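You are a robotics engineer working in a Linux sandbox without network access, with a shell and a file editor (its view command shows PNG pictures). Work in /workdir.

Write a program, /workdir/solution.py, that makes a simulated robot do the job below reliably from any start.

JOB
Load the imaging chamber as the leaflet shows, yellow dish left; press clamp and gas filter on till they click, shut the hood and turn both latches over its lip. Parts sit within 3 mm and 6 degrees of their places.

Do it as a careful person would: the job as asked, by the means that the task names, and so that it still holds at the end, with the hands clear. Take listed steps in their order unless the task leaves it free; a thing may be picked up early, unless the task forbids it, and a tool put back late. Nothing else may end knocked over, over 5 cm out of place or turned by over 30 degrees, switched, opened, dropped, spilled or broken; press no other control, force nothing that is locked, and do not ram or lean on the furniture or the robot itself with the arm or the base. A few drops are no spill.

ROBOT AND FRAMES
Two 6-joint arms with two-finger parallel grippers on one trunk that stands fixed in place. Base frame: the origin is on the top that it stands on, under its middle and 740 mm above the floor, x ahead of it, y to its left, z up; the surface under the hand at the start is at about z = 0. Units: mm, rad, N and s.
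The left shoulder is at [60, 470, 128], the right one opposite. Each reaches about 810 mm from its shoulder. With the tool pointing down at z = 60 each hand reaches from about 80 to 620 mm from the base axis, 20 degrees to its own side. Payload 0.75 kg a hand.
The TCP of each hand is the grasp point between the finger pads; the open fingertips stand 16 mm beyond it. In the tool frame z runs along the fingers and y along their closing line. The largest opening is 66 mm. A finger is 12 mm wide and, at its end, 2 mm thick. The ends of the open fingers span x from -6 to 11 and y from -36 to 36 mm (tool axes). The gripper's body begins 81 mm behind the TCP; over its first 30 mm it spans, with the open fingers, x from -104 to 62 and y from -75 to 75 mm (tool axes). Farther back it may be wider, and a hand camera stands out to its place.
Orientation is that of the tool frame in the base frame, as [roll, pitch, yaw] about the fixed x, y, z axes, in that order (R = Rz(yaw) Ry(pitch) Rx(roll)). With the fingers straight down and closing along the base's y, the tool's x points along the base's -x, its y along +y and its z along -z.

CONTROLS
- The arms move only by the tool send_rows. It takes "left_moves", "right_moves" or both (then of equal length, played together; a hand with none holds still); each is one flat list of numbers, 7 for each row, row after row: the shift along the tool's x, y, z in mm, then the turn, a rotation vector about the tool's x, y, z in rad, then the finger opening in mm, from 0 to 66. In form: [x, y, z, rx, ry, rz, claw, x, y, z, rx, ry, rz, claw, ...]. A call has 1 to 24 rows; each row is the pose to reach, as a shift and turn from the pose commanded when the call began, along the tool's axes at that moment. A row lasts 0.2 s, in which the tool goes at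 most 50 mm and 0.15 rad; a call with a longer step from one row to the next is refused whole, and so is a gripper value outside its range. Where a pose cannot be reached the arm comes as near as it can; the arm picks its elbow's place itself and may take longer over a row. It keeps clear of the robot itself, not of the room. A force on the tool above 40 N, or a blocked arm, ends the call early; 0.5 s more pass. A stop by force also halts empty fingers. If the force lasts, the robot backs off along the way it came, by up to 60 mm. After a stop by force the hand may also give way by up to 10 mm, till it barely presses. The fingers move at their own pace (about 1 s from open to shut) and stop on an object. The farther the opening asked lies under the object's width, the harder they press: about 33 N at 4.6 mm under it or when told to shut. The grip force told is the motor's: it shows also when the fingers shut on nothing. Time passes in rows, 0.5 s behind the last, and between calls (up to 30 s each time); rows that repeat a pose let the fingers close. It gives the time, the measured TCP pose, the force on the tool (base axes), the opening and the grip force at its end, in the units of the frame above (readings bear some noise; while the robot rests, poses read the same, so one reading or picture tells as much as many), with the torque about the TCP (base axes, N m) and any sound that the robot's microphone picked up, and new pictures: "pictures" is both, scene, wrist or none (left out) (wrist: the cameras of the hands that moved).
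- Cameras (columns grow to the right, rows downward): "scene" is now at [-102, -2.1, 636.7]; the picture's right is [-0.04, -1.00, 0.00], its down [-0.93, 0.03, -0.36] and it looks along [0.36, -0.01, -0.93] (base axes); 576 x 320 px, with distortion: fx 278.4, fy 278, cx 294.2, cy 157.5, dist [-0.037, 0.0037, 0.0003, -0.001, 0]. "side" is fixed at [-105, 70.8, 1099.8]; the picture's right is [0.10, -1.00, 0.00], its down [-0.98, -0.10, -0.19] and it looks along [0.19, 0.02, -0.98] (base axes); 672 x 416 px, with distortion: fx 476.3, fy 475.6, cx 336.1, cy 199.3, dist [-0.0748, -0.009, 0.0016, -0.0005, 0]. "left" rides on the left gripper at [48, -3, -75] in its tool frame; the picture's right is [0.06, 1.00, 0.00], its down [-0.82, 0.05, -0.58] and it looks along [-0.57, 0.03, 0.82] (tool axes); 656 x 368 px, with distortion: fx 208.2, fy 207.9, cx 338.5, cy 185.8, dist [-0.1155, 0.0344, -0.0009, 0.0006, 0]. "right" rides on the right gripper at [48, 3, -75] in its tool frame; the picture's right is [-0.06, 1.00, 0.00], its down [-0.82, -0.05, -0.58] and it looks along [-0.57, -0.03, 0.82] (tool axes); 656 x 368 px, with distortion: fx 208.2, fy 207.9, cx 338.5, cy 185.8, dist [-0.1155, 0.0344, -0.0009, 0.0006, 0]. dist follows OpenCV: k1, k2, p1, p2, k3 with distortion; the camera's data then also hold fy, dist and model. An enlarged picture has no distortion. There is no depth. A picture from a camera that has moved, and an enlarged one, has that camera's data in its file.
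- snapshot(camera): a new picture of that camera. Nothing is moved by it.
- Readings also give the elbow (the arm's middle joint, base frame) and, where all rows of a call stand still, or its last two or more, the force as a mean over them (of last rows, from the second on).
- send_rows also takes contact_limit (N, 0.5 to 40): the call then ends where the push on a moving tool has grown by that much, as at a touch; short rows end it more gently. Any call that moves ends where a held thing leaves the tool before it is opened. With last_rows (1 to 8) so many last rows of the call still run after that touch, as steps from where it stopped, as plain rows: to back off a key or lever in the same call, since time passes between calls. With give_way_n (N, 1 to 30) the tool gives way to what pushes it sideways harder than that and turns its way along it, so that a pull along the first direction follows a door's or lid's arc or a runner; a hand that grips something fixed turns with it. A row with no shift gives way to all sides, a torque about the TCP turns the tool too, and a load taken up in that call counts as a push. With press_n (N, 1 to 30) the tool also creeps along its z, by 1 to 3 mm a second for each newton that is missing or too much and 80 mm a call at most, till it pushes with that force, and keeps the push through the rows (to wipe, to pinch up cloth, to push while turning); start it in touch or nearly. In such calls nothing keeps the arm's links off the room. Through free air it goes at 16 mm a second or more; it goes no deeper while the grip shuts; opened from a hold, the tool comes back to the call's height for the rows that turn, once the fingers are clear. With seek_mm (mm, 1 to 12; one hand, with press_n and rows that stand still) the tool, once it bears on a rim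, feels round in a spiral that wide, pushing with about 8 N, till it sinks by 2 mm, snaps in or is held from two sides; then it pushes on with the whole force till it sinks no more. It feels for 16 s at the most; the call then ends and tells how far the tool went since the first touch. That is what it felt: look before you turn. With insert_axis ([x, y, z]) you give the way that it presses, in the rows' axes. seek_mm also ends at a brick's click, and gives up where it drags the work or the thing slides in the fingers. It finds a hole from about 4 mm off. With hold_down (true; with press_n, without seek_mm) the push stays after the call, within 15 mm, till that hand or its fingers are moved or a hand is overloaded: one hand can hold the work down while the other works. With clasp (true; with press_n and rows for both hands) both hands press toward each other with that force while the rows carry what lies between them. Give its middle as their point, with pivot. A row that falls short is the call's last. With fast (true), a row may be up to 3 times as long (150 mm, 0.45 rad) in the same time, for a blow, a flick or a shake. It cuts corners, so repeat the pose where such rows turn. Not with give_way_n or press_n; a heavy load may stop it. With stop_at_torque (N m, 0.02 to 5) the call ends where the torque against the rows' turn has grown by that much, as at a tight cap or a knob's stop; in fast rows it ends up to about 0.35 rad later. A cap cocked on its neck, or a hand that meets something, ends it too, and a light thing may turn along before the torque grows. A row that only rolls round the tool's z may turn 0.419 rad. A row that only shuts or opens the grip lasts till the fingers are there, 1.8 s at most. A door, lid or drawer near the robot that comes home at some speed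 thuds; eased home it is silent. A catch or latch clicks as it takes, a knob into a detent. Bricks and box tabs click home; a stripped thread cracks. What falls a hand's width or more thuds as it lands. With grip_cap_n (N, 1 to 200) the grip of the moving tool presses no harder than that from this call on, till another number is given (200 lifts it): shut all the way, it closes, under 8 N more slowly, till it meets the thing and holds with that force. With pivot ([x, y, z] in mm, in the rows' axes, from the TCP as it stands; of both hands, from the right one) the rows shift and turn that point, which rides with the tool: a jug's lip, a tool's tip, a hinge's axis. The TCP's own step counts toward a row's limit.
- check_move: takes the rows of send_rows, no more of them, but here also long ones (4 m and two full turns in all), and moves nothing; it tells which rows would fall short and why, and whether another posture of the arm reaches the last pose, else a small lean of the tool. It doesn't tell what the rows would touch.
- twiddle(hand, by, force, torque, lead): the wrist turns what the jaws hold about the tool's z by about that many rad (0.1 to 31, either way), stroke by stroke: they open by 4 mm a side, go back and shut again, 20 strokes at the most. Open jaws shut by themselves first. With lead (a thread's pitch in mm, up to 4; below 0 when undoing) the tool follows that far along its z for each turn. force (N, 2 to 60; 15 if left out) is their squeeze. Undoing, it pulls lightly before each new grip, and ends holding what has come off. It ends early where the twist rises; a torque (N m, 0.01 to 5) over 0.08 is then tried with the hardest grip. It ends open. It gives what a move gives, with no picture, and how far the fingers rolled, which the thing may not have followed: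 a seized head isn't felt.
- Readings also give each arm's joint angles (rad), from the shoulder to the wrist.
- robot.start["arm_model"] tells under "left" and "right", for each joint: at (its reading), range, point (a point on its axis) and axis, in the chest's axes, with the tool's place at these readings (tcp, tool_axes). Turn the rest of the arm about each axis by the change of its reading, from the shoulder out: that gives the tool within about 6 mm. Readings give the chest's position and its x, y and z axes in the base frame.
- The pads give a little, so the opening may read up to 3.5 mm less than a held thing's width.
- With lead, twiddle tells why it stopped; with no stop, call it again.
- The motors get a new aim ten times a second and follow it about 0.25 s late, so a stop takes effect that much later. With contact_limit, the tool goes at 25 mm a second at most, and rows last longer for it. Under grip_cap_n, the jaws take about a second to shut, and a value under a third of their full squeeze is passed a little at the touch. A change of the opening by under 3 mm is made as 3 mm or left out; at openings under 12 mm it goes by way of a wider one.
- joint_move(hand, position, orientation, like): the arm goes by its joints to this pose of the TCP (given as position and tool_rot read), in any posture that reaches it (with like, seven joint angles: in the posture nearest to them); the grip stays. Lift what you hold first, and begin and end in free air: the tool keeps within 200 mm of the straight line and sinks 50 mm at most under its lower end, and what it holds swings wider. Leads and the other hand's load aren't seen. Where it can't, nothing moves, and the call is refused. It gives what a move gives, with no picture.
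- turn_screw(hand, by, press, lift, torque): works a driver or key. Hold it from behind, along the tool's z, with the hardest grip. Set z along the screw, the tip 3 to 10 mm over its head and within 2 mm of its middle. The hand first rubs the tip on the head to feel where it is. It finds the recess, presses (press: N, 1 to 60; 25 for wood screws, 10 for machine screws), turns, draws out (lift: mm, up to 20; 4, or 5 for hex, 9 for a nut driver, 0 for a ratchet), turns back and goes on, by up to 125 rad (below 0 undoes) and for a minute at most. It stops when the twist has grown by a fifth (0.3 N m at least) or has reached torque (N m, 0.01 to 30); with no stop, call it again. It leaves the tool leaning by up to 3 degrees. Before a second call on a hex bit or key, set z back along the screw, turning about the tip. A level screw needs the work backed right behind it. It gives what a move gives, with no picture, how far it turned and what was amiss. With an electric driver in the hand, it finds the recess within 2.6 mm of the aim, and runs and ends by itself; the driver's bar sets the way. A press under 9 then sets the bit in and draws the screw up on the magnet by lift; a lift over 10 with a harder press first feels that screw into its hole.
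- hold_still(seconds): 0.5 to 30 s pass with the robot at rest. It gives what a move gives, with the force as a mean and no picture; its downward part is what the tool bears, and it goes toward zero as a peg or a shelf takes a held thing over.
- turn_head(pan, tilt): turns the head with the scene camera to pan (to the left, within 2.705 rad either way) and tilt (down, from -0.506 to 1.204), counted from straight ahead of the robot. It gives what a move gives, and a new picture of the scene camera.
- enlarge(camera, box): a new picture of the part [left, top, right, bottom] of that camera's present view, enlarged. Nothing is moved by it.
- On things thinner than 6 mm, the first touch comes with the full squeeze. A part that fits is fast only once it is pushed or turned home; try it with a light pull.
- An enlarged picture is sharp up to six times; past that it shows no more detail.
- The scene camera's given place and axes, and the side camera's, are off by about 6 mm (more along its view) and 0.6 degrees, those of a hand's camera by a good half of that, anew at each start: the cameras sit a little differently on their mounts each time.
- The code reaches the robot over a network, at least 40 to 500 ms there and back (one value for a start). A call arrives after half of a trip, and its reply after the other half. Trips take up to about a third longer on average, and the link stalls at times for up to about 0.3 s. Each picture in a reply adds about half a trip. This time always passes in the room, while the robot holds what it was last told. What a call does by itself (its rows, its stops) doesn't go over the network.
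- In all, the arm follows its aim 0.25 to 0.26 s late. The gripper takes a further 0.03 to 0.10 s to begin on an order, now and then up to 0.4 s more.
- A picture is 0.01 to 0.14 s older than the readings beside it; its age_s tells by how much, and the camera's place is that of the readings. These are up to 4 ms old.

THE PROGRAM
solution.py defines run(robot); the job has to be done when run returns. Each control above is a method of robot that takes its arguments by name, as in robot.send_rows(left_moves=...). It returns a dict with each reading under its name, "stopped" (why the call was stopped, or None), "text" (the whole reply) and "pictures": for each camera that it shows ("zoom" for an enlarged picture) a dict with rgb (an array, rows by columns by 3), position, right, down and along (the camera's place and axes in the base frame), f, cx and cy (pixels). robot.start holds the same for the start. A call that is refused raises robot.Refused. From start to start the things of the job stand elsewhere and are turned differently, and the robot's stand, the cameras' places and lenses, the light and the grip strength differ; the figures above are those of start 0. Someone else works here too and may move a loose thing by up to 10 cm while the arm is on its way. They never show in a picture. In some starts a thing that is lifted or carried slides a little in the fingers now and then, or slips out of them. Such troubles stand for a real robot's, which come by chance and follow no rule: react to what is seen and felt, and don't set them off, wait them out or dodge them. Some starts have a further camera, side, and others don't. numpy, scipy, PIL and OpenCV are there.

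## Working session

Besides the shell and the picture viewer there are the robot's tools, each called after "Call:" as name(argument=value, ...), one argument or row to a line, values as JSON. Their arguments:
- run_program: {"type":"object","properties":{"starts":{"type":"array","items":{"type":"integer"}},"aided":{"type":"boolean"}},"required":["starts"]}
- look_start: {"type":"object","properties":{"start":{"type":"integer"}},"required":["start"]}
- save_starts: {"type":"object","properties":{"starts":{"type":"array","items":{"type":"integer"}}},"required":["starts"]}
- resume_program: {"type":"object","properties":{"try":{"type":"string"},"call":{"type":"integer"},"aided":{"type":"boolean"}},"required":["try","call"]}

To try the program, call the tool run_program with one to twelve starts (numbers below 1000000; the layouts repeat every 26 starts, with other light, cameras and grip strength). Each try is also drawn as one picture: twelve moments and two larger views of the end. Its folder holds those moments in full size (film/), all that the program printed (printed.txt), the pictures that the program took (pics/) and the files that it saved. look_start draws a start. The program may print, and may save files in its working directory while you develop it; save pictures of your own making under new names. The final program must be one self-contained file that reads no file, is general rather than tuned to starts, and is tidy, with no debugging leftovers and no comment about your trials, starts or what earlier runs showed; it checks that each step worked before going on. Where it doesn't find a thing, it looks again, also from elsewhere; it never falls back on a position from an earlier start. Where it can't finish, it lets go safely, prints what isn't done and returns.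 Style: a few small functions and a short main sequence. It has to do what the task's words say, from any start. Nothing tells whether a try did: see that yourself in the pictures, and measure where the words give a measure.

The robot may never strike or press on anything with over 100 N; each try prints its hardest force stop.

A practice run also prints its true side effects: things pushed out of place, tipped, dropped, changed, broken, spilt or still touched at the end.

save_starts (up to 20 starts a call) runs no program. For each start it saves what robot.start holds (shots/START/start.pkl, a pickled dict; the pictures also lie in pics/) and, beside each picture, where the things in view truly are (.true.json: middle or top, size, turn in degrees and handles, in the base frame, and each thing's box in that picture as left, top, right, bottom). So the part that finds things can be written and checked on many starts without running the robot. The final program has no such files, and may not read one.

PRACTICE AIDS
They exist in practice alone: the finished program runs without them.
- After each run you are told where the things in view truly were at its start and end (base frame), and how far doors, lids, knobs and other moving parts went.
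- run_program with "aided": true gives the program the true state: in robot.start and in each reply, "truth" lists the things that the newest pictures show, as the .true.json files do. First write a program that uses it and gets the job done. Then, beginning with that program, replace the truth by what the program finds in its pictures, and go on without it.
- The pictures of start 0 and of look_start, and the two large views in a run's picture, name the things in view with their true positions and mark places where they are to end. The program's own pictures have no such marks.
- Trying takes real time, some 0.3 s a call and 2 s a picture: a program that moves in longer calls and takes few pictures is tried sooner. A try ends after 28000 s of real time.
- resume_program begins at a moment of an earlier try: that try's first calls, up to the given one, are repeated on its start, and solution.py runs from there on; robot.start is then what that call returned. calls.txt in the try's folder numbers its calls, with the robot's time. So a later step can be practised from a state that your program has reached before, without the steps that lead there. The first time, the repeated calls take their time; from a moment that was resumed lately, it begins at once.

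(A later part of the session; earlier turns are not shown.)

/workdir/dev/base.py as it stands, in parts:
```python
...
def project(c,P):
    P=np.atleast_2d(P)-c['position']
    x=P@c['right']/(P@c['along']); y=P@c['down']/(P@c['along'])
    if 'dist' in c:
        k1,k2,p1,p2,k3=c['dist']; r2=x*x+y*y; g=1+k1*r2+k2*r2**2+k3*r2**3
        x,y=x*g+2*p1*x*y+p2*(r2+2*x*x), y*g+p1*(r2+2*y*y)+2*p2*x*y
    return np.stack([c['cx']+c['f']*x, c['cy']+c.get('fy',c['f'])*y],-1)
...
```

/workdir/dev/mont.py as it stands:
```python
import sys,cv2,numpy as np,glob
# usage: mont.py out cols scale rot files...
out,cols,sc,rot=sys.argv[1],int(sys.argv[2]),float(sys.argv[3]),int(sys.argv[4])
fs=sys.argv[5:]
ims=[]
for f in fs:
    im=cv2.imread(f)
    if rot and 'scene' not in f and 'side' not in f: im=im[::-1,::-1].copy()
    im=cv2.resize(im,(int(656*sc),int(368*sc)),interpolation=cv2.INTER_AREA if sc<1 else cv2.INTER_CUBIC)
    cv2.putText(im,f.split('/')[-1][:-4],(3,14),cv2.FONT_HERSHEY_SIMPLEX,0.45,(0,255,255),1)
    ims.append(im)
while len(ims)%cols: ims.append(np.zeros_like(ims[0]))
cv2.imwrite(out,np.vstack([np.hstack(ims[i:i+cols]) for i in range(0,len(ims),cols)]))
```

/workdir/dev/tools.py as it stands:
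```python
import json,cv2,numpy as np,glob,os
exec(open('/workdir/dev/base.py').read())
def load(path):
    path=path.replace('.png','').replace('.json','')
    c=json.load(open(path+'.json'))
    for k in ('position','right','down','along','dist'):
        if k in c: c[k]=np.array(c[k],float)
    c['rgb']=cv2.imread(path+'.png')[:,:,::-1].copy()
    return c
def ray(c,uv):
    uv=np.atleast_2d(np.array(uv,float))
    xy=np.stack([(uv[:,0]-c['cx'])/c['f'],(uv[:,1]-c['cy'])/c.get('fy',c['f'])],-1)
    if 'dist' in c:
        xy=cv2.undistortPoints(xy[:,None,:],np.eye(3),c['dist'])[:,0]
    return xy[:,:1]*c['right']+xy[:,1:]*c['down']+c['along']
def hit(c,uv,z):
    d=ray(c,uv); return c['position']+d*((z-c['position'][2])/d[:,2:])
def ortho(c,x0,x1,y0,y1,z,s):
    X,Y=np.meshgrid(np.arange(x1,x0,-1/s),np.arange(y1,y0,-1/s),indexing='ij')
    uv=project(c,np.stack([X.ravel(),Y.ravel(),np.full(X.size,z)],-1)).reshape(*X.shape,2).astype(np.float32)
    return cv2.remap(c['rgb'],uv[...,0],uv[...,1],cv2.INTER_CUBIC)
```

Call:
run_program(
  starts=[0,3,1],
  aided=true,
)

```text
start 0: the program ran to its end; ended at 72 s after 49 calls; force stops 0; side effects: none; picture: runs/009_start0/film.png
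truly, at the start (base frame, mm): wick trough middle [270.0, 264.0, 10.0], turned -84.0 degrees; dish carrier middle [160.0, 316.0, 17.0], turned -97.0 degrees; imaging dish middle [65.0, -191.0, 7.0], turned -87.0 degrees; dish cover middle [148.0, -149.0, 5.0], turned -57.0 degrees; imaging dish middle [51.0, -98.0, 7.0], turned -87.0 degrees; dish cover middle [208.0, -230.0, 5.0], turned -61.0 degrees; dish clamp middle [10.0, 288.0, 8.0], turned -57.0 degrees; gas filter middle [260.0, -126.0, 24.0], turned -76.0 degrees; chamber hood middle [266.0, 70.0, 85.0], turned to 105.0 degrees (shut 0.0, open 105.0); leaflet middle [423.0, 340.0, 133.0], turned -88.0 degrees; filter peg middle [260.0, -126.0, 7.0], turned -76.0 degrees; right hood latch middle [87.0, 14.0, 38.0], turned to 0.0 degrees (shut 90.0, open 0.0); left hood latch middle [87.0, 126.0, 38.0], turned to 0.0 degrees (shut 90.0, open 0.0)
truly, at the end (base frame, mm): wick trough middle [270.0, 264.0, 10.0], turned -84.0 degrees; dish carrier middle [160.0, 316.0, 17.0], turned -97.0 degrees; imaging dish middle [65.0, -191.0, 7.0], turned -87.0 degrees; dish cover middle [148.0, -149.0, 5.0], turned -57.0 degrees; imaging dish middle [51.0, -98.0, 7.0], turned -87.0 degrees; dish cover middle [208.0, -230.0, 5.0], turned -61.0 degrees; dish clamp middle [10.0, 288.0, 8.0], turned -57.0 degrees; gas filter middle [260.0, -126.0, 24.0], turned -76.0 degrees; left hood latch middle [87.0, 126.0, 38.0], turned to 0.0 degrees (shut 90.0, open 0.0); filter peg middle [260.0, -126.0, 7.0], turned -76.0 degrees; right hood latch middle [87.0, 14.0, 38.0], turned to 0.0 degrees (shut 90.0, open 0.0); chamber hood middle [266.0, 70.0, 85.0], turned to 105.0 degrees (shut 0.0, open 105.0); leaflet middle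 [423.0, 340.0, 133.0], turned -88.0 degrees
truly, parts that move: chamber hood turns from 0 (shut) to 105 (open) degrees: 105 at the start, 105 to 105 on the way, 105 at the end; right hood latch turns from 90 (shut) to 0 (open) degrees: 0 at the start, 0 to 0 on the way, 0 at the end; left hood latch turns from 90 (shut) to 0 (open) degrees: 0 at the start, 0 to 0 on the way, 0 at the end
right [145. -30. 110.] [145.7 -33.6 110. ] [1.354, 0.169, 0.0, 1.787, 0.066, 0.894, -0.253] [-1.6, -11.0, -0.2]
right [145.  30. 110.] [146.3  28.1 110.2] [1.381, 0.354, 0.0, 1.511, 0.056, 0.977, -0.218] [-1.9, -13.7, -1.2]
right [145.  50.  60.] [146.7  44.8  61.5] [1.388, 0.468, 0.0, 1.501, 0.058, 0.883, -0.218] [-2.7, -12.3, 1.8]
right [145. 100.  60.] [146.9  96.5  61.7] [1.403, 0.635, 0.0, 1.211, 0.051, 1.0, -0.19] [-2.3, -17.0, -1.5]
right [145.  10.  60.] [144.2   9.8  52.6] [1.4, 0.545, 0.0, 1.37, -0.005, 1.236, -0.175] [2.2, 16.2, -2.8]
right [145.  10. 110.] [143.6   6.5  97.6] [1.4, 0.497, 0.0, 1.297, -0.005, 1.37, -0.173] [1.1, 0.3, -7.0]
right [125. -30. 100.] [125.8 -31.9  95.3] [1.466, 0.248, 0.0, 1.709, -0.117, 1.019, 0.545] [2.0, 14.4, -0.3]
right [125. -30. 100.] [124.2 -32.7 100.4] [1.379, 0.239, 0.0, 1.705, 0.117, 1.033, -0.646] [-2.0, -9.2, -1.7]
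right [ 145. -100.  100.] [ 144.3 -101.4   97.8] [1.272, -0.091, 0.0, 2.218, 0.264, 0.555, -0.497] [2.3, 9.7, -1.0]
right [ 245. -180.  100.] [ 241.8 -181.9  100.9] [0.796, -0.065, 0.0, 2.149, 0.461, 0.942, -1.426] [-7.0, -4.8, -2.6]
right [  85. -180.  100.] [  85.7 -180.2  100.5] [1.569, -0.354, 0.0, 2.435, -0.204, 0.675, 0.428] [1.5, 10.0, -1.7]
left [145. 170. 130.] [148.2 169.9 132.1] [1.251, -0.215, 0.0, 2.147, 0.059, 1.021, -0.347] [1.2, -0.4, 6.0]
left [145. 110. 130.] [146.9 113.7 126. ] [1.326, 0.023, 0.0, 1.894, 0.01, 1.136, -0.248] [-3.3, 10.6, -3.1]
left [145.  70.  60.] [146.9  75.9  57.9] [1.361, 0.288, 0.0, 1.773, -0.016, 1.096, -0.199] [-1.7, 12.0, 0.3]
left [145. 120.  60.] [146.3 121.2  55.2] [1.337, 0.169, 0.0, 1.96, -0.017, 1.033, -0.222] [2.8, -13.8, -2.6]
left [125.  70. 120.] [126.4  73.7 111.6] [1.435, 0.164, 0.0, 1.759, -0.066, 1.155, 0.586] [-0.5, 5.3, -5.4]
left [125.  70. 120.] [126.8  72.9 116.4] [1.482, 0.197, 0.0, 1.703, -0.168, 1.243, 1.538] [-0.5, 9.9, -0.6]
left [135.  70.  70.] [137.7  69.4  71.7] [1.457, 0.26, 0.0, 1.773, -0.178, 1.098, 1.538] [0.3, -2.0, 4.8]
left [135. 170. 100.] [136.2 170.7  96.2] [1.37, -0.168, 0.0, 2.229, -0.096, 0.906, 0.353] [2.0, -12.1, 0.3]
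left [145. 240. 100.] [146.5 240.3  99.5] [1.009, -0.548, 0.0, 2.602, 0.393, 0.7, -0.822] [3.5, -6.9, 3.3]
left [205. 270. 120.] [203.3 272.6 119.2] [0.642, -0.414, 0.0, 2.407, 0.428, 1.051, -1.424] [-6.2, 4.2, -3.6]
left [ 65. 270. 100.] [ 66.8 270.   99.9] [1.77, -0.698, 0.0, 2.655, -0.305, 0.874, 0.759] [2.4, 0.3, 0.6]

start 3: the program ran to its end; ended at 75 s after 49 calls; force stops 0; side effects: none; picture: runs/009_start3/film.png
truly, at the start (base frame, mm): wick trough middle [265.0, 300.0, 10.0], turned -97.0 degrees; dish carrier middle [182.0, 221.0, 17.0], turned -89.0 degrees; imaging dish middle [36.0, -205.0, 7.0], turned -103.0 degrees; dish cover middle [188.0, -158.0, 5.0], turned -61.0 degrees; imaging dish middle [144.0, -238.0, 7.0], turned -88.0 degrees; dish cover middle [241.0, -289.0, 5.0], turned -81.0 degrees; dish clamp middle [15.0, 191.0, 8.0], turned -75.0 degrees; gas filter middle [341.0, -243.0, 24.0], turned -113.0 degrees; chamber hood middle [316.0, 20.0, 85.0], turned to 105.0 degrees (shut 0.0, open 105.0); right hood latch middle [137.0, -36.0, 38.0], turned to 0.0 degrees (shut 90.0, open 0.0); leaflet middle [455.0, 329.0, 133.0], turned -98.0 degrees; left hood latch middle [137.0, 76.0, 38.0], turned to 0.0 degrees (shut 90.0, open 0.0); filter peg middle [341.0, -243.0, 7.0], turned -113.0 degrees
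truly, at the end (base frame, mm): wick trough middle [265.0, 300.0, 10.0], turned -97.0 degrees; dish carrier middle [182.0, 221.0, 17.0], turned -89.0 degrees; imaging dish middle [36.0, -205.0, 7.0], turned -103.0 degrees; dish cover middle [188.0, -158.0, 5.0], turned -61.0 degrees; imaging dish middle [144.0, -238.0, 7.0], turned -88.0 degrees; dish cover middle [241.0, -289.0, 5.0], turned -81.0 degrees; dish clamp middle [15.0, 191.0, 8.0], turned -75.0 degrees; gas filter middle [341.0, -243.0, 24.0], turned -113.0 degrees; left hood latch middle [137.0, 76.0, 38.0], turned to 0.0 degrees (shut 90.0, open 0.0); filter peg middle [341.0, -243.0, 7.0], turned -113.0 degrees; right hood latch middle [137.0, -36.0, 38.0], turned to 0.0 degrees (shut 90.0, open 0.0); chamber hood middle [316.0, 20.0, 85.0], turned to 105.0 degrees (shut 0.0, open 105.0); leaflet middle [455.0, 329.0, 133.0], turned -98.0 degrees
truly, parts that move: chamber hood turns from 0 (shut) to 105 (open) degrees: 105 at the start, 105 to 105 on the way, 105 at the end; right hood latch turns from 90 (shut) to 0 (open) degrees: 0 at the start, 0 to 0 on the way, 0 at the end; left hood latch turns from 90 (shut) to 0 (open) degrees: 0 at the start, 0 to 0 on the way, 0 at the end
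right [195. -80. 110.] [196.1 -81.5 114.3] [1.183, 0.068, 0.0, 1.908, 0.134, 0.888, -0.459] [-0.6, -4.0, 2.4]
right [195. -20. 110.] [195.  -22.8 111.9] [1.241, 0.237, 0.0, 1.684, 0.108, 0.937, -0.382] [-2.9, -9.4, -1.8]
right [195.   0.  60.] [198.1  -3.6  62.7] [1.25, 0.363, 0.0, 1.669, 0.11, 0.833, -0.38] [-3.0, -10.3, 2.4]
right [195.  50.  60.] [196.6  47.3  61.1] [1.285, 0.51, 0.0, 1.431, 0.094, 0.913, -0.332] [-3.1, -13.4, -1.7]
right [195. -40.  60.] [195.9 -38.9  51.7] [1.267, 0.435, 0.0, 1.56, -0.003, 1.155, -0.305] [4.3, 13.5, -4.8]
right [195. -40. 110.] [195.  -42.4  99.8] [1.267, 0.374, 0.0, 1.487, -0.003, 1.3, -0.304] [0.5, 3.3, -7.4]
right [175. -80. 100.] [176.8 -80.4  94.7] [1.314, 0.136, 0.0, 1.868, -0.086, 0.965, 0.382] [3.5, 13.0, -0.9]
right [175. -80. 100.] [173.6 -82.3 100.8] [1.223, 0.133, 0.0, 1.852, 0.15, 1.011, -0.82] [-4.5, -8.7, -2.1]
right [ 195. -150.  100.] [ 195.5 -149.3   99.5] [1.031, -0.166, 0.0, 2.29, 0.424, 0.632, -0.84] [5.3, 8.9, -0.6]
right [ 295. -230.  100.] [ 295.  -230.1  102. ] [0.56, -0.03, 0.0, 2.103, 0.468, 1.049, -1.644] [-8.2, -3.6, -1.6]
right [ 135. -230.  100.] [ 136.5 -228.2  102.2] [1.269, -0.508, 0.0, 2.539, -0.009, 0.705, 0.003] [3.7, 5.5, 0.8]
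left [195. 120. 130.] [196.7 123.9 128.5] [1.157, -0.014, 0.0, 1.939, 0.08, 1.038, -0.449] [-3.6, 8.5, -1.1]
left [195.  60. 130.] [195.8  63.3 131.4] [1.234, 0.208, 0.0, 1.632, 0.031, 1.206, -0.346] [-3.5, 10.7, -1.9]
left [195.  20.  60.] [195.6  21.3  60. ] [1.279, 0.471, 0.0, 1.468, -0.003, 1.203, -0.293] [-2.4, 12.8, -0.3]
left [195.  70.  60.] [194.4  70.6  52.3] [1.248, 0.347, 0.0, 1.7, -0.005, 1.112, -0.321] [3.5, -13.9, -2.5]
left [175.  20. 120.] [174.8  21.7 115.9] [1.342, 0.342, 0.0, 1.485, -0.052, 1.237, 0.48] [-1.4, 7.5, -4.3]
left [175.  20. 120.] [176.   21.  120.7] [1.384, 0.375, 0.0, 1.424, -0.161, 1.319, 1.421] [0.1, 4.5, -0.4]
left [185.  20.  70.] [186.4  19.5  74.3] [1.363, 0.426, 0.0, 1.504, -0.166, 1.176, 1.421] [0.2, -1.9, 3.9]
left [185. 120. 100.] [186.8 118.9  96.3] [1.248, 0.026, 0.0, 2.009, -0.056, 0.92, 0.208] [3.3, -11.4, -0.9]
left [195. 190. 100.] [196.5 191.8  98.2] [0.934, -0.281, 0.0, 2.409, 0.473, 0.66, -0.967] [5.8, -8.0, -1.1]
left [255. 220. 120.] [251.2 222.6 120.4] [0.679, -0.187, 0.0, 2.204, 0.443, 1.005, -1.408] [-6.5, 5.1, -1.9]
left [115. 220. 100.] [119.  220.3  99.6] [1.424, -0.482, 0.0, 2.532, -0.169, 0.707, 0.358] [0.9, -8.4, 1.3]

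start 1: the program ran to its end; ended at 59 s after 49 calls; force stops 0; side effects: none; picture: runs/009_start1/film.png
truly, at the start (base frame, mm): wick trough middle [253.0, 232.0, 10.0], turned -86.0 degrees; dish carrier middle [171.0, 263.0, 17.0], turned -93.0 degrees; imaging dish middle [99.0, -271.0, 7.0], turned -90.0 degrees; dish cover middle [76.0, -176.0, 5.0], turned -74.0 degrees; imaging dish middle [12.0, -108.0, 7.0], turned -80.0 degrees; dish cover middle [173.0, -203.0, 5.0], turned -128.0 degrees; dish clamp middle [90.0, 270.0, 8.0], turned -87.0 degrees; gas filter middle [309.0, -230.0, 24.0], turned -101.0 degrees; chamber hood middle [266.0, 20.0, 85.0], turned to 105.0 degrees (shut 0.0, open 105.0); leaflet middle [393.0, 366.0, 133.0], turned -87.0 degrees; right hood latch middle [87.0, -36.0, 38.0], turned to 0.0 degrees (shut 90.0, open 0.0); filter peg middle [309.0, -230.0, 7.0], turned -101.0 degrees; left hood latch middle [87.0, 76.0, 38.0], turned to 0.0 degrees (shut 90.0, open 0.0)
truly, at the end (base frame, mm): wick trough middle [253.0, 232.0, 10.0], turned -86.0 degrees; dish carrier middle [171.0, 263.0, 17.0], turned -93.0 degrees; imaging dish middle [99.0, -271.0, 7.0], turned -90.0 degrees; dish cover middle [76.0, -176.0, 5.0], turned -74.0 degrees; imaging dish middle [12.0, -108.0, 7.0], turned -80.0 degrees; dish cover middle [173.0, -203.0, 5.0], turned -128.0 degrees; dish clamp middle [90.0, 270.0, 8.0], turned -87.0 degrees; gas filter middle [309.0, -230.0, 24.0], turned -101.0 degrees; left hood latch middle [87.0, 76.0, 38.0], turned to 0.0 degrees (shut 90.0, open 0.0); filter peg middle [309.0, -230.0, 7.0], turned -101.0 degrees; right hood latch middle [87.0, -36.0, 38.0], turned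 to 0.0 degrees (shut 90.0, open 0.0); chamber hood middle [266.0, 20.0, 85.0], turned to 105.0 degrees (shut 0.0, open 105.0); leaflet middle [393.0, 366.0, 133.0], turned -87.0 degrees
truly, parts that move: chamber hood turns from 0 (shut) to 105 (open) degrees: 105 at the start, 105 to 105 on the way, 105 at the end; right hood latch turns from 90 (shut) to 0 (open) degrees: 0 at the start, 0 to 0 on the way, 0 at the end; left hood latch turns from 90 (shut) to 0 (open) degrees: 0 at the start, 0 to 0 on the way, 0 at the end
right [145. -80. 110.] [147.5 -79.6 113.5] [1.316, 0.023, 0.0, 1.97, 0.093, 0.846, -0.305] [-0.4, 1.7, 5.0]
right [145. -20. 110.] [145.1 -21.6 109.7] [1.358, 0.201, 0.0, 1.744, 0.073, 0.901, -0.251] [-2.0, -11.7, -2.0]
right [145.   0.  60.] [146.5  -2.9  61.1] [1.365, 0.326, 0.0, 1.731, 0.073, 0.794, -0.251] [-1.8, -10.9, 1.0]
right [145.  50.  60.] [145.2  48.7  61.3] [1.389, 0.475, 0.0, 1.492, 0.063, 0.876, -0.216] [-1.7, -13.3, -1.2]
right [145. -40.  60.] [145.  -38.1  54.1] [1.381, 0.391, 0.0, 1.621, -0.009, 1.129, -0.194] [2.7, 14.3, -2.6]
right [145. -40. 110.] [144.2 -42.8 100.7] [1.381, 0.332, 0.0, 1.552, -0.009, 1.279, -0.19] [-0.9, 0.4, -6.9]
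right [125. -80. 100.] [125.9 -81.   96.4] [1.452, 0.101, 0.0, 1.913, -0.119, 0.962, 0.538] [2.1, 12.4, -1.0]
right [125. -80. 100.] [124.9 -82.5 100.9] [1.349, 0.091, 0.0, 1.909, 0.133, 0.979, -0.691] [-2.3, -7.6, -2.0]
right [ 145. -150.  100.] [ 145.6 -151.1   98.9] [1.208, -0.244, 0.0, 2.375, 0.316, 0.564, -0.597] [3.5, 10.3, 0.1]
right [ 245. -230.  100.] [ 242.3 -231.5  101.4] [0.661, -0.169, 0.0, 2.26, 0.475, 0.988, -1.562] [-6.9, -4.2, -2.0]
right [  85. -230.  100.] [  85.  -229.2  103.6] [1.569, -0.557, 0.0, 2.569, -0.183, 0.735, 0.403] [1.7, 7.5, 0.4]
left [145. 120. 130.] [143.9 125.3 128.9] [1.312, -0.075, 0.0, 2.009, 0.04, 1.021, -0.278] [-2.7, 10.0, -2.7]
left [145.  60. 130.] [145.7  64.3 130.1] [1.358, 0.168, 0.0, 1.691, 0.01, 1.192, -0.22] [-1.8, 12.0, -2.6]
left [145.  20.  60.] [147.   25.4  59.2] [1.382, 0.426, 0.0, 1.548, -0.009, 1.175, -0.188] [-2.9, 12.8, 0.7]
left [145.  70.  60.] [146.   70.9  53. ] [1.363, 0.307, 0.0, 1.761, -0.009, 1.091, -0.204] [2.9, -15.2, -2.8]
left [125.  20. 120.] [127.6  23.9 117. ] [1.449, 0.307, 0.0, 1.536, -0.068, 1.227, 0.592] [-1.9, 10.8, -3.0]
left [125.  20. 120.] [126.7  22.6 119.3] [1.492, 0.351, 0.0, 1.464, -0.162, 1.323, 1.527] [-0.8, 12.0, -1.5]
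left [135.  20.  70.] [135.3  19.   73.3] [1.473, 0.407, 0.0, 1.538, -0.169, 1.183, 1.531] [-0.2, -2.8, 4.2]
left [135. 120. 100.] [136.  119.8  95.1] [1.4, -0.009, 0.0, 2.054, -0.096, 0.923, 0.38] [1.1, -10.3, -1.7]
left [145. 190. 100.] [146.2 189.5  98.9] [1.143, -0.368, 0.0, 2.48, 0.344, 0.602, -0.675] [3.6, -9.9, 0.6]
left [205. 220. 120.] [201.5 223.2 117.9] [0.81, -0.302, 0.0, 2.323, 0.426, 0.96, -1.281] [-6.6, 5.0, -3.0]
left [ 65. 220. 100.] [ 67.8 218.5  98.9] [1.705, -0.478, 0.0, 2.532, -0.307, 0.756, 0.723] [0.8, 1.6, 1.2]
```

```bash
cd /workdir; ls runs/009_start0; python3 dev/mont.py pics/m.png 4 0.75 0 $(ls runs/009_start0/pics/*_{right,left}.png | grep -v 000_)
```

```text
calls.txt
film
film.png
log.pkl
pics
printed.txt
solution.py
```

View /workdir/pics/m.png

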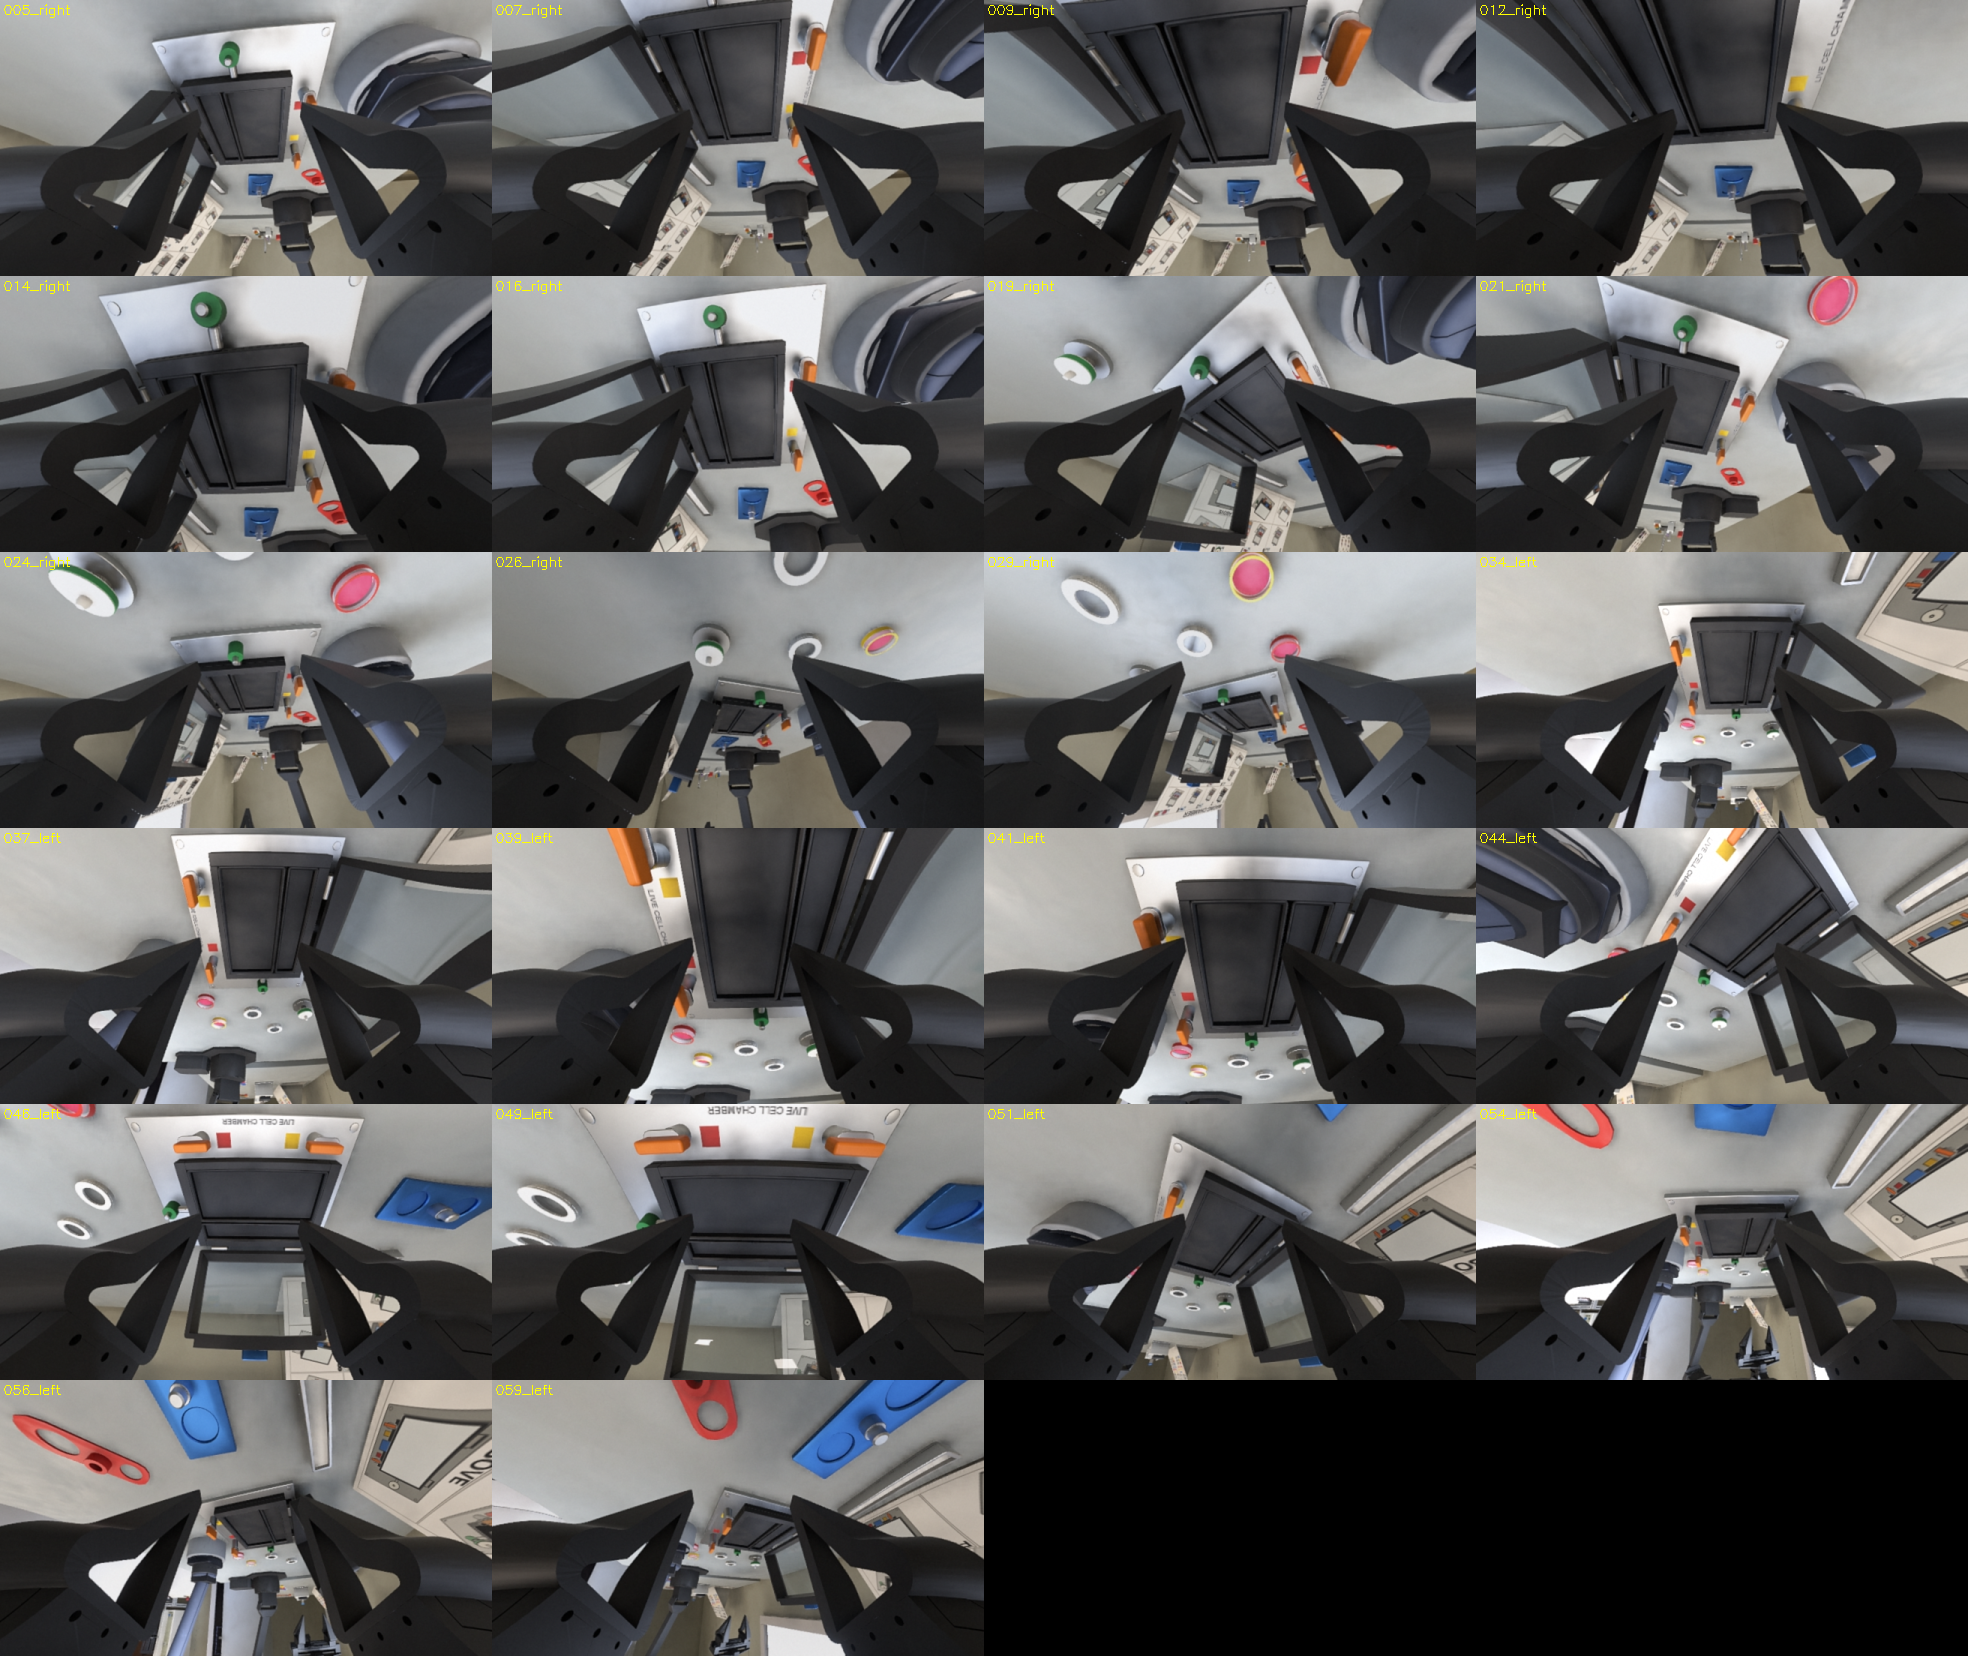

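```bash
cd /workdir/dev; python3 - <<'EOF'
import json,collections
S=collections.defaultdict(set)
for s in range(13):
    for t in json.load(open(f'../shots/{s}/pics/000_scene.true.json'))['things']:
        S[t['name']].add(str(t.get('size',t.get('pivot')))+str(t.get('now','')))
for k,v in S.items(): print(k,v)
EOF
cat > ba.py <<'EOF'
from tools import *
from scipy.optimize import least_squares
from scipy.ndimage import map_coordinates, gaussian_filter1d
def moved(c,v,about):
    """camera c moved by twist v (rotvec, shift) about point"""
    Q=Ro.from_rotvec(v[:3]).as_matrix(); d=dict(c)
    d['position']=Q@(c['position']-about)+about+v[3:6]
    for k in ('right','down','along'): d[k]=Q@c[k]
    return d
def seg(a,b,n=14,trim=0.08):
    a,b=np.array(a,float),np.array(b,float); t=np.linspace(trim,1-trim,n)[:,None]
    return a+(b-a)*t, np.tile((b-a)/np.linalg.norm(b-a),(n,1))
def circ(x,y,z,r,n=24):
    t=np.linspace(0,2*np.pi,n,endpoint=False)
    return np.stack([x+r*np.cos(t),y+r*np.sin(t),z+0*t],-1), np.stack([-np.sin(t),np.cos(t),0*t],-1)
def sil(x,y,r,z0,z1,eye,s,n=6):
    d=eye[:2]-[x,y]; D=np.linalg.norm(d); a=np.arctan2(d[1],d[0])+s*np.arccos(min(r/D,1))
    return seg([x+r*np.cos(a),y+r*np.sin(a),z0],[x+r*np.cos(a),y+r*np.sin(a),z1],n,0.2)
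def draw(c,curves,sc=2,flip=False,pts=None):
    im=cv2.resize(c['rgb'],None,fx=sc,fy=sc,interpolation=cv2.INTER_CUBIC)[:,:,::-1].copy()
    for P in curves:
        ok=(P-c['position'])@c['along']>5
        for u in project(c,P[ok]) if ok.any() else []:
            if np.abs(u).max()<3000: cv2.circle(im,tuple(np.round(((u+0.5)*sc-0.5)*16).astype(int).tolist()),20,(0,255,0),-1,cv2.LINE_AA,4)
    return im[::-1,::-1].copy() if flip else im
def grid(f,out,box=None,sc=2,gamma=1):
    im=cv2.imread(f); im=(255*(im/255.)**gamma).astype(np.uint8)
    x0,y0,x1,y1=box or (0,0,im.shape[1],im.shape[0])
    im=cv2.resize(im[y0:y1,x0:x1],None,fx=sc,fy=sc,interpolation=cv2.INTER_CUBIC)
    for x in range(-(-x0//50)*50,x1,50):
        cv2.putText(im,str(x),(int((x-x0+.5)*sc)+2,10),0,0.4,(0,255,255),1)
        for y in range(-(-y0//50)*50,y1,50): cv2.drawMarker(im,(int((x-x0+.5)*sc),int((y-y0+.5)*sc)),(0,255,255),0,7,1)
    for y in range(-(-y0//50)*50,y1,50): cv2.putText(im,str(y),(0,int((y-y0+.5)*sc)-2),0,0.4,(0,255,255),1)
    return im
EOF
python3 - <<'EOF'
from ba import *
a=grid('../runs/008_start0/pics/032_zoom.png','',sc=3,gamma=0.6)
cv2.imwrite('../pics/m.png',a)
EOF
```

```text
wick trough {'[140.0, 24.0, 19.0]'}
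dish carrier {'[140.0, 60.0, 34.0]'}
imaging dish {'[35.0, 35.0, 14.0]'}
dish cover {'[41.0, 41.0, 10.0]'}
dish clamp {'[114.0, 44.0, 16.0]'}
gas filter {'[30.0, 30.0, 32.0]'}
chamber hood {'[228.0, 20.0, 24.0]105.0', '[278.0, 20.0, 24.0]105.0', '[228.0, 70.0, 24.0]105.0'}
leaflet {'[420.0, 193.0, 265.0]'}
filter peg {'[43.0, 43.0, 14.0]'}
right hood latch {'[87.0, -35.0, 29.0]0.0', '[87.0, 15.0, 29.0]0.0', '[137.0, -35.0, 29.0]0.0'}
left hood latch {'[87.0, 125.0, 29.0]0.0', '[137.0, 75.0, 29.0]0.0', '[87.0, 75.0, 29.0]0.0'}
```

View /workdir/pics/m.png

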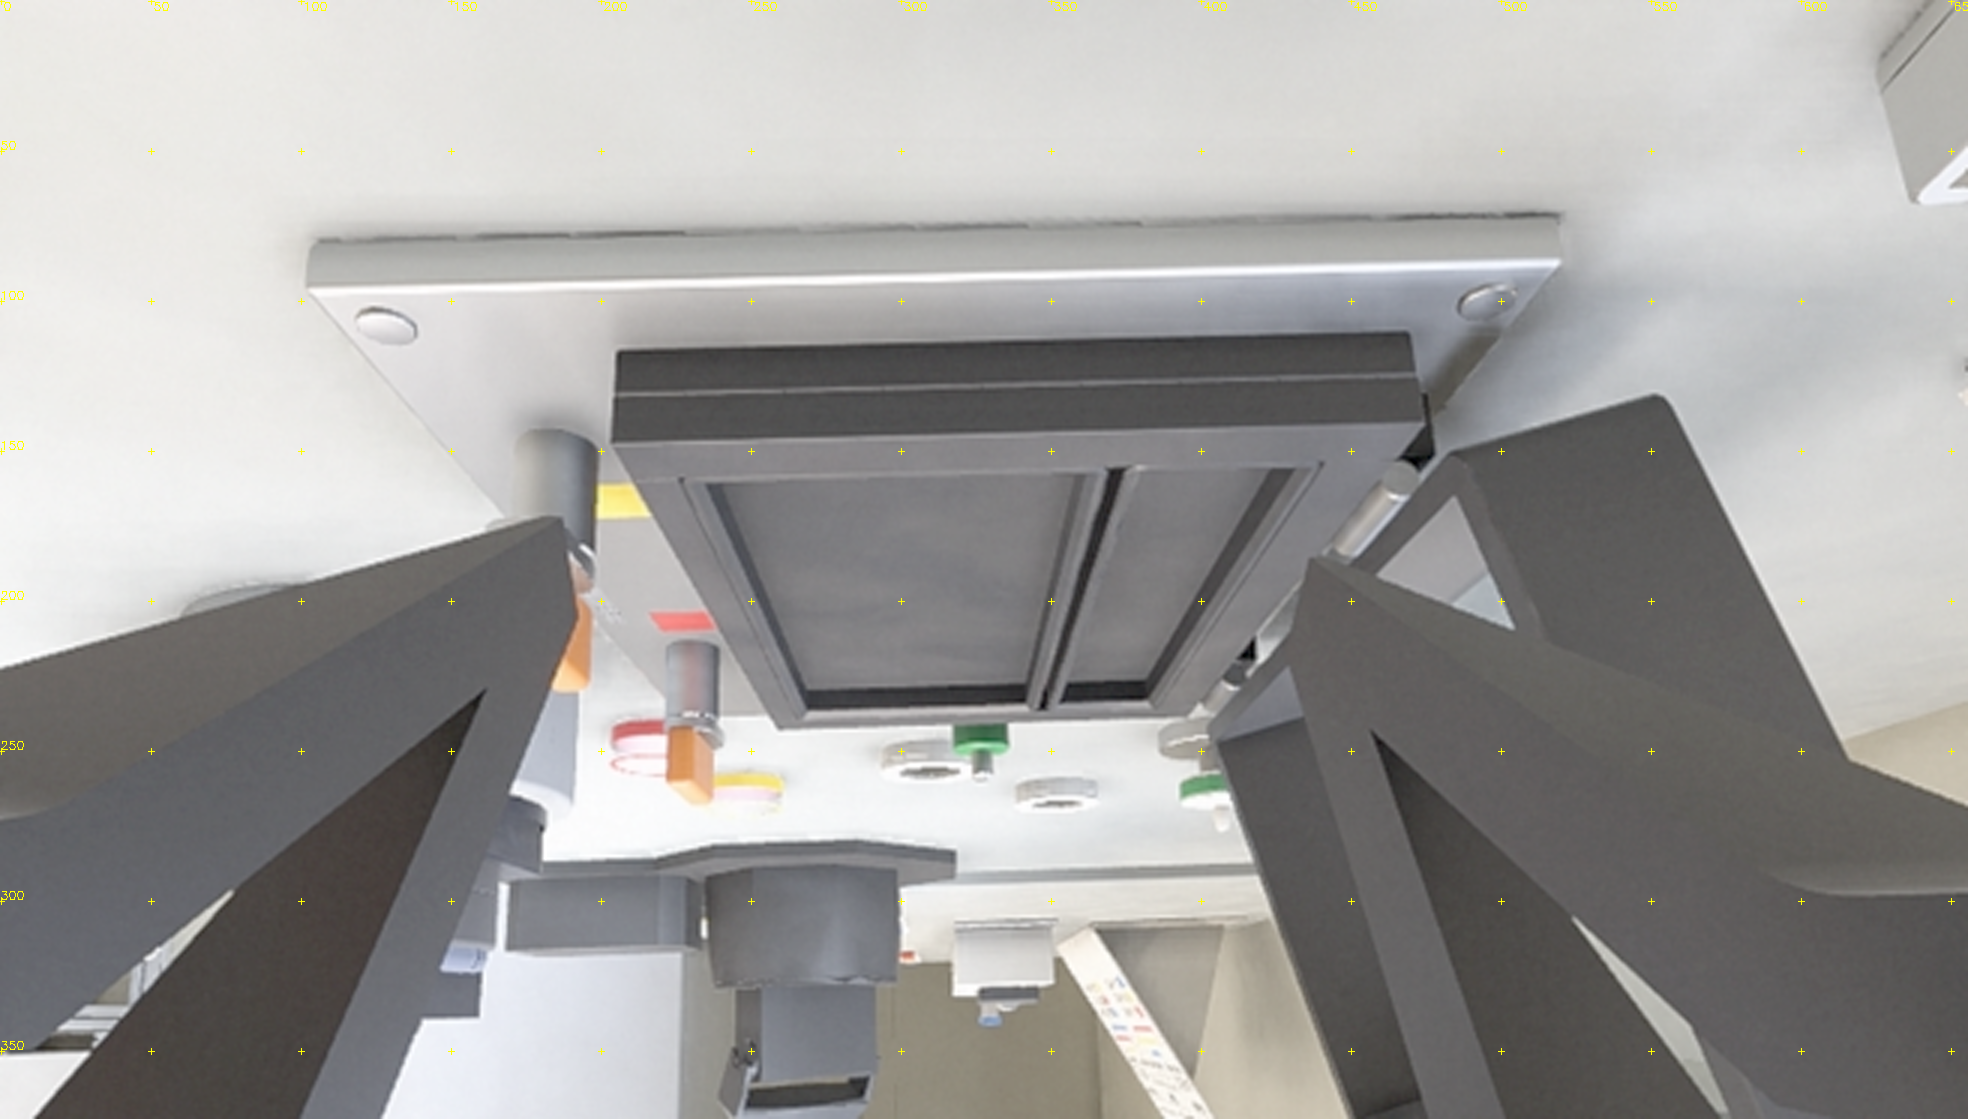

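```bash
cd /workdir/dev; python3 - <<'EOF'
from ba import *
import pickle
ims=[]
for s in range(6):
    st=pickle.load(open(f'../shots/{s}/start.pkl','rb'))
    for side in('left','right'):
        c=st['pictures'][side]
        Rt=rpy(st[side+'_tool_rot']); p=np.array(st[side+'_position'])
        print(s,side,Rt.T@(c['position']-p),np.round(Rt.T@c['right'],4),np.round(Rt.T@c['along'],4),c['f'],c['cx'],c['cy'],c['dist'],c['rgb'].shape)
        ims.append(cv2.resize(c['rgb'][110:210,220:450,::-1],None,fx=2,fy=2,interpolation=cv2.INTER_CUBIC))
cv2.imwrite('../pics/m.png',np.vstack([np.hstack(ims[i:i+4]) for i in range(0,12,4)]))
a=grid('../runs/009_start0/pics/051_left.png','',sc=3,gamma=0.5)
cv2.imwrite('../pics/m2.png',a)
EOF
```

```text
0 left [ 47.89  -3.03 -74.65] [ 0.06  1.   -0.  ] [-0.57  0.03  0.82] 208.2 338.5 185.8 [-0.12  0.03 -0.    0.    0.  ] (368, 656, 3)
0 right [ 48.15   3.17 -73.92] [-0.06  1.    0.  ] [-0.57 -0.04  0.82] 208.2 338.5 185.8 [-0.12  0.03 -0.    0.    0.  ] (368, 656, 3)
1 left [ 47.99  -2.68 -74.66] [0.06 1.   0.  ] [-0.57  0.03  0.82] 208.2 338.5 185.8 [-0.12  0.03 -0.    0.    0.  ] (368, 656, 3)
1 right [ 48.07   2.64 -74.3 ] [-0.06  1.   -0.  ] [-0.57 -0.03  0.82] 208.2 338.5 185.8 [-0.12  0.03 -0.    0.    0.  ] (368, 656, 3)
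2 left [ 48.09  -3.16 -74.43] [ 0.06  1.   -0.  ] [-0.57  0.03  0.82] 208.2 338.5 185.8 [-0.12  0.03 -0.    0.    0.  ] (368, 656, 3)
2 right [ 47.53   2.98 -74.24] [-0.06  1.   -0.  ] [-0.57 -0.03  0.82] 208.2 338.5 185.8 [-0.12  0.03 -0.    0.    0.  ] (368, 656, 3)
3 left [ 48.06  -2.93 -74.61] [0.06 1.   0.  ] [-0.57  0.03  0.82] 208.2 338.5 185.8 [-0.12  0.03 -0.    0.    0.  ] (368, 656, 3)
3 right [ 48.03   2.88 -74.45] [-0.06  1.    0.  ] [-0.57 -0.03  0.82] 208.2 338.5 185.8 [-0.12  0.03 -0.    0.    0.  ] (368, 656, 3)
4 left [ 48.12  -2.74 -74.5 ] [0.06 1.   0.  ] [-0.57  0.03  0.82] 208.2 338.5 185.8 [-0.12  0.03 -0.    0.    0.  ] (368, 656, 3)
4 right [ 48.09   2.99 -74.23] [-0.06  1.    0.  ] [-0.57 -0.03  0.82] 208.2 338.5 185.8 [-0.12  0.03 -0.    0.    0.  ] (368, 656, 3)
5 left [ 47.8   -2.62 -74.52] [0.06 1.   0.  ] [-0.57  0.03  0.82] 208.2 338.5 185.8 [-0.12  0.03 -0.    0.    0.  ] (368, 656, 3)
5 right [ 48.43   2.83 -74.45] [-0.06  1.    0.  ] [-0.57 -0.04  0.82] 208.2 338.5 185.8 [-0.12  0.03 -0.    0.    0.  ] (368, 656, 3)
```

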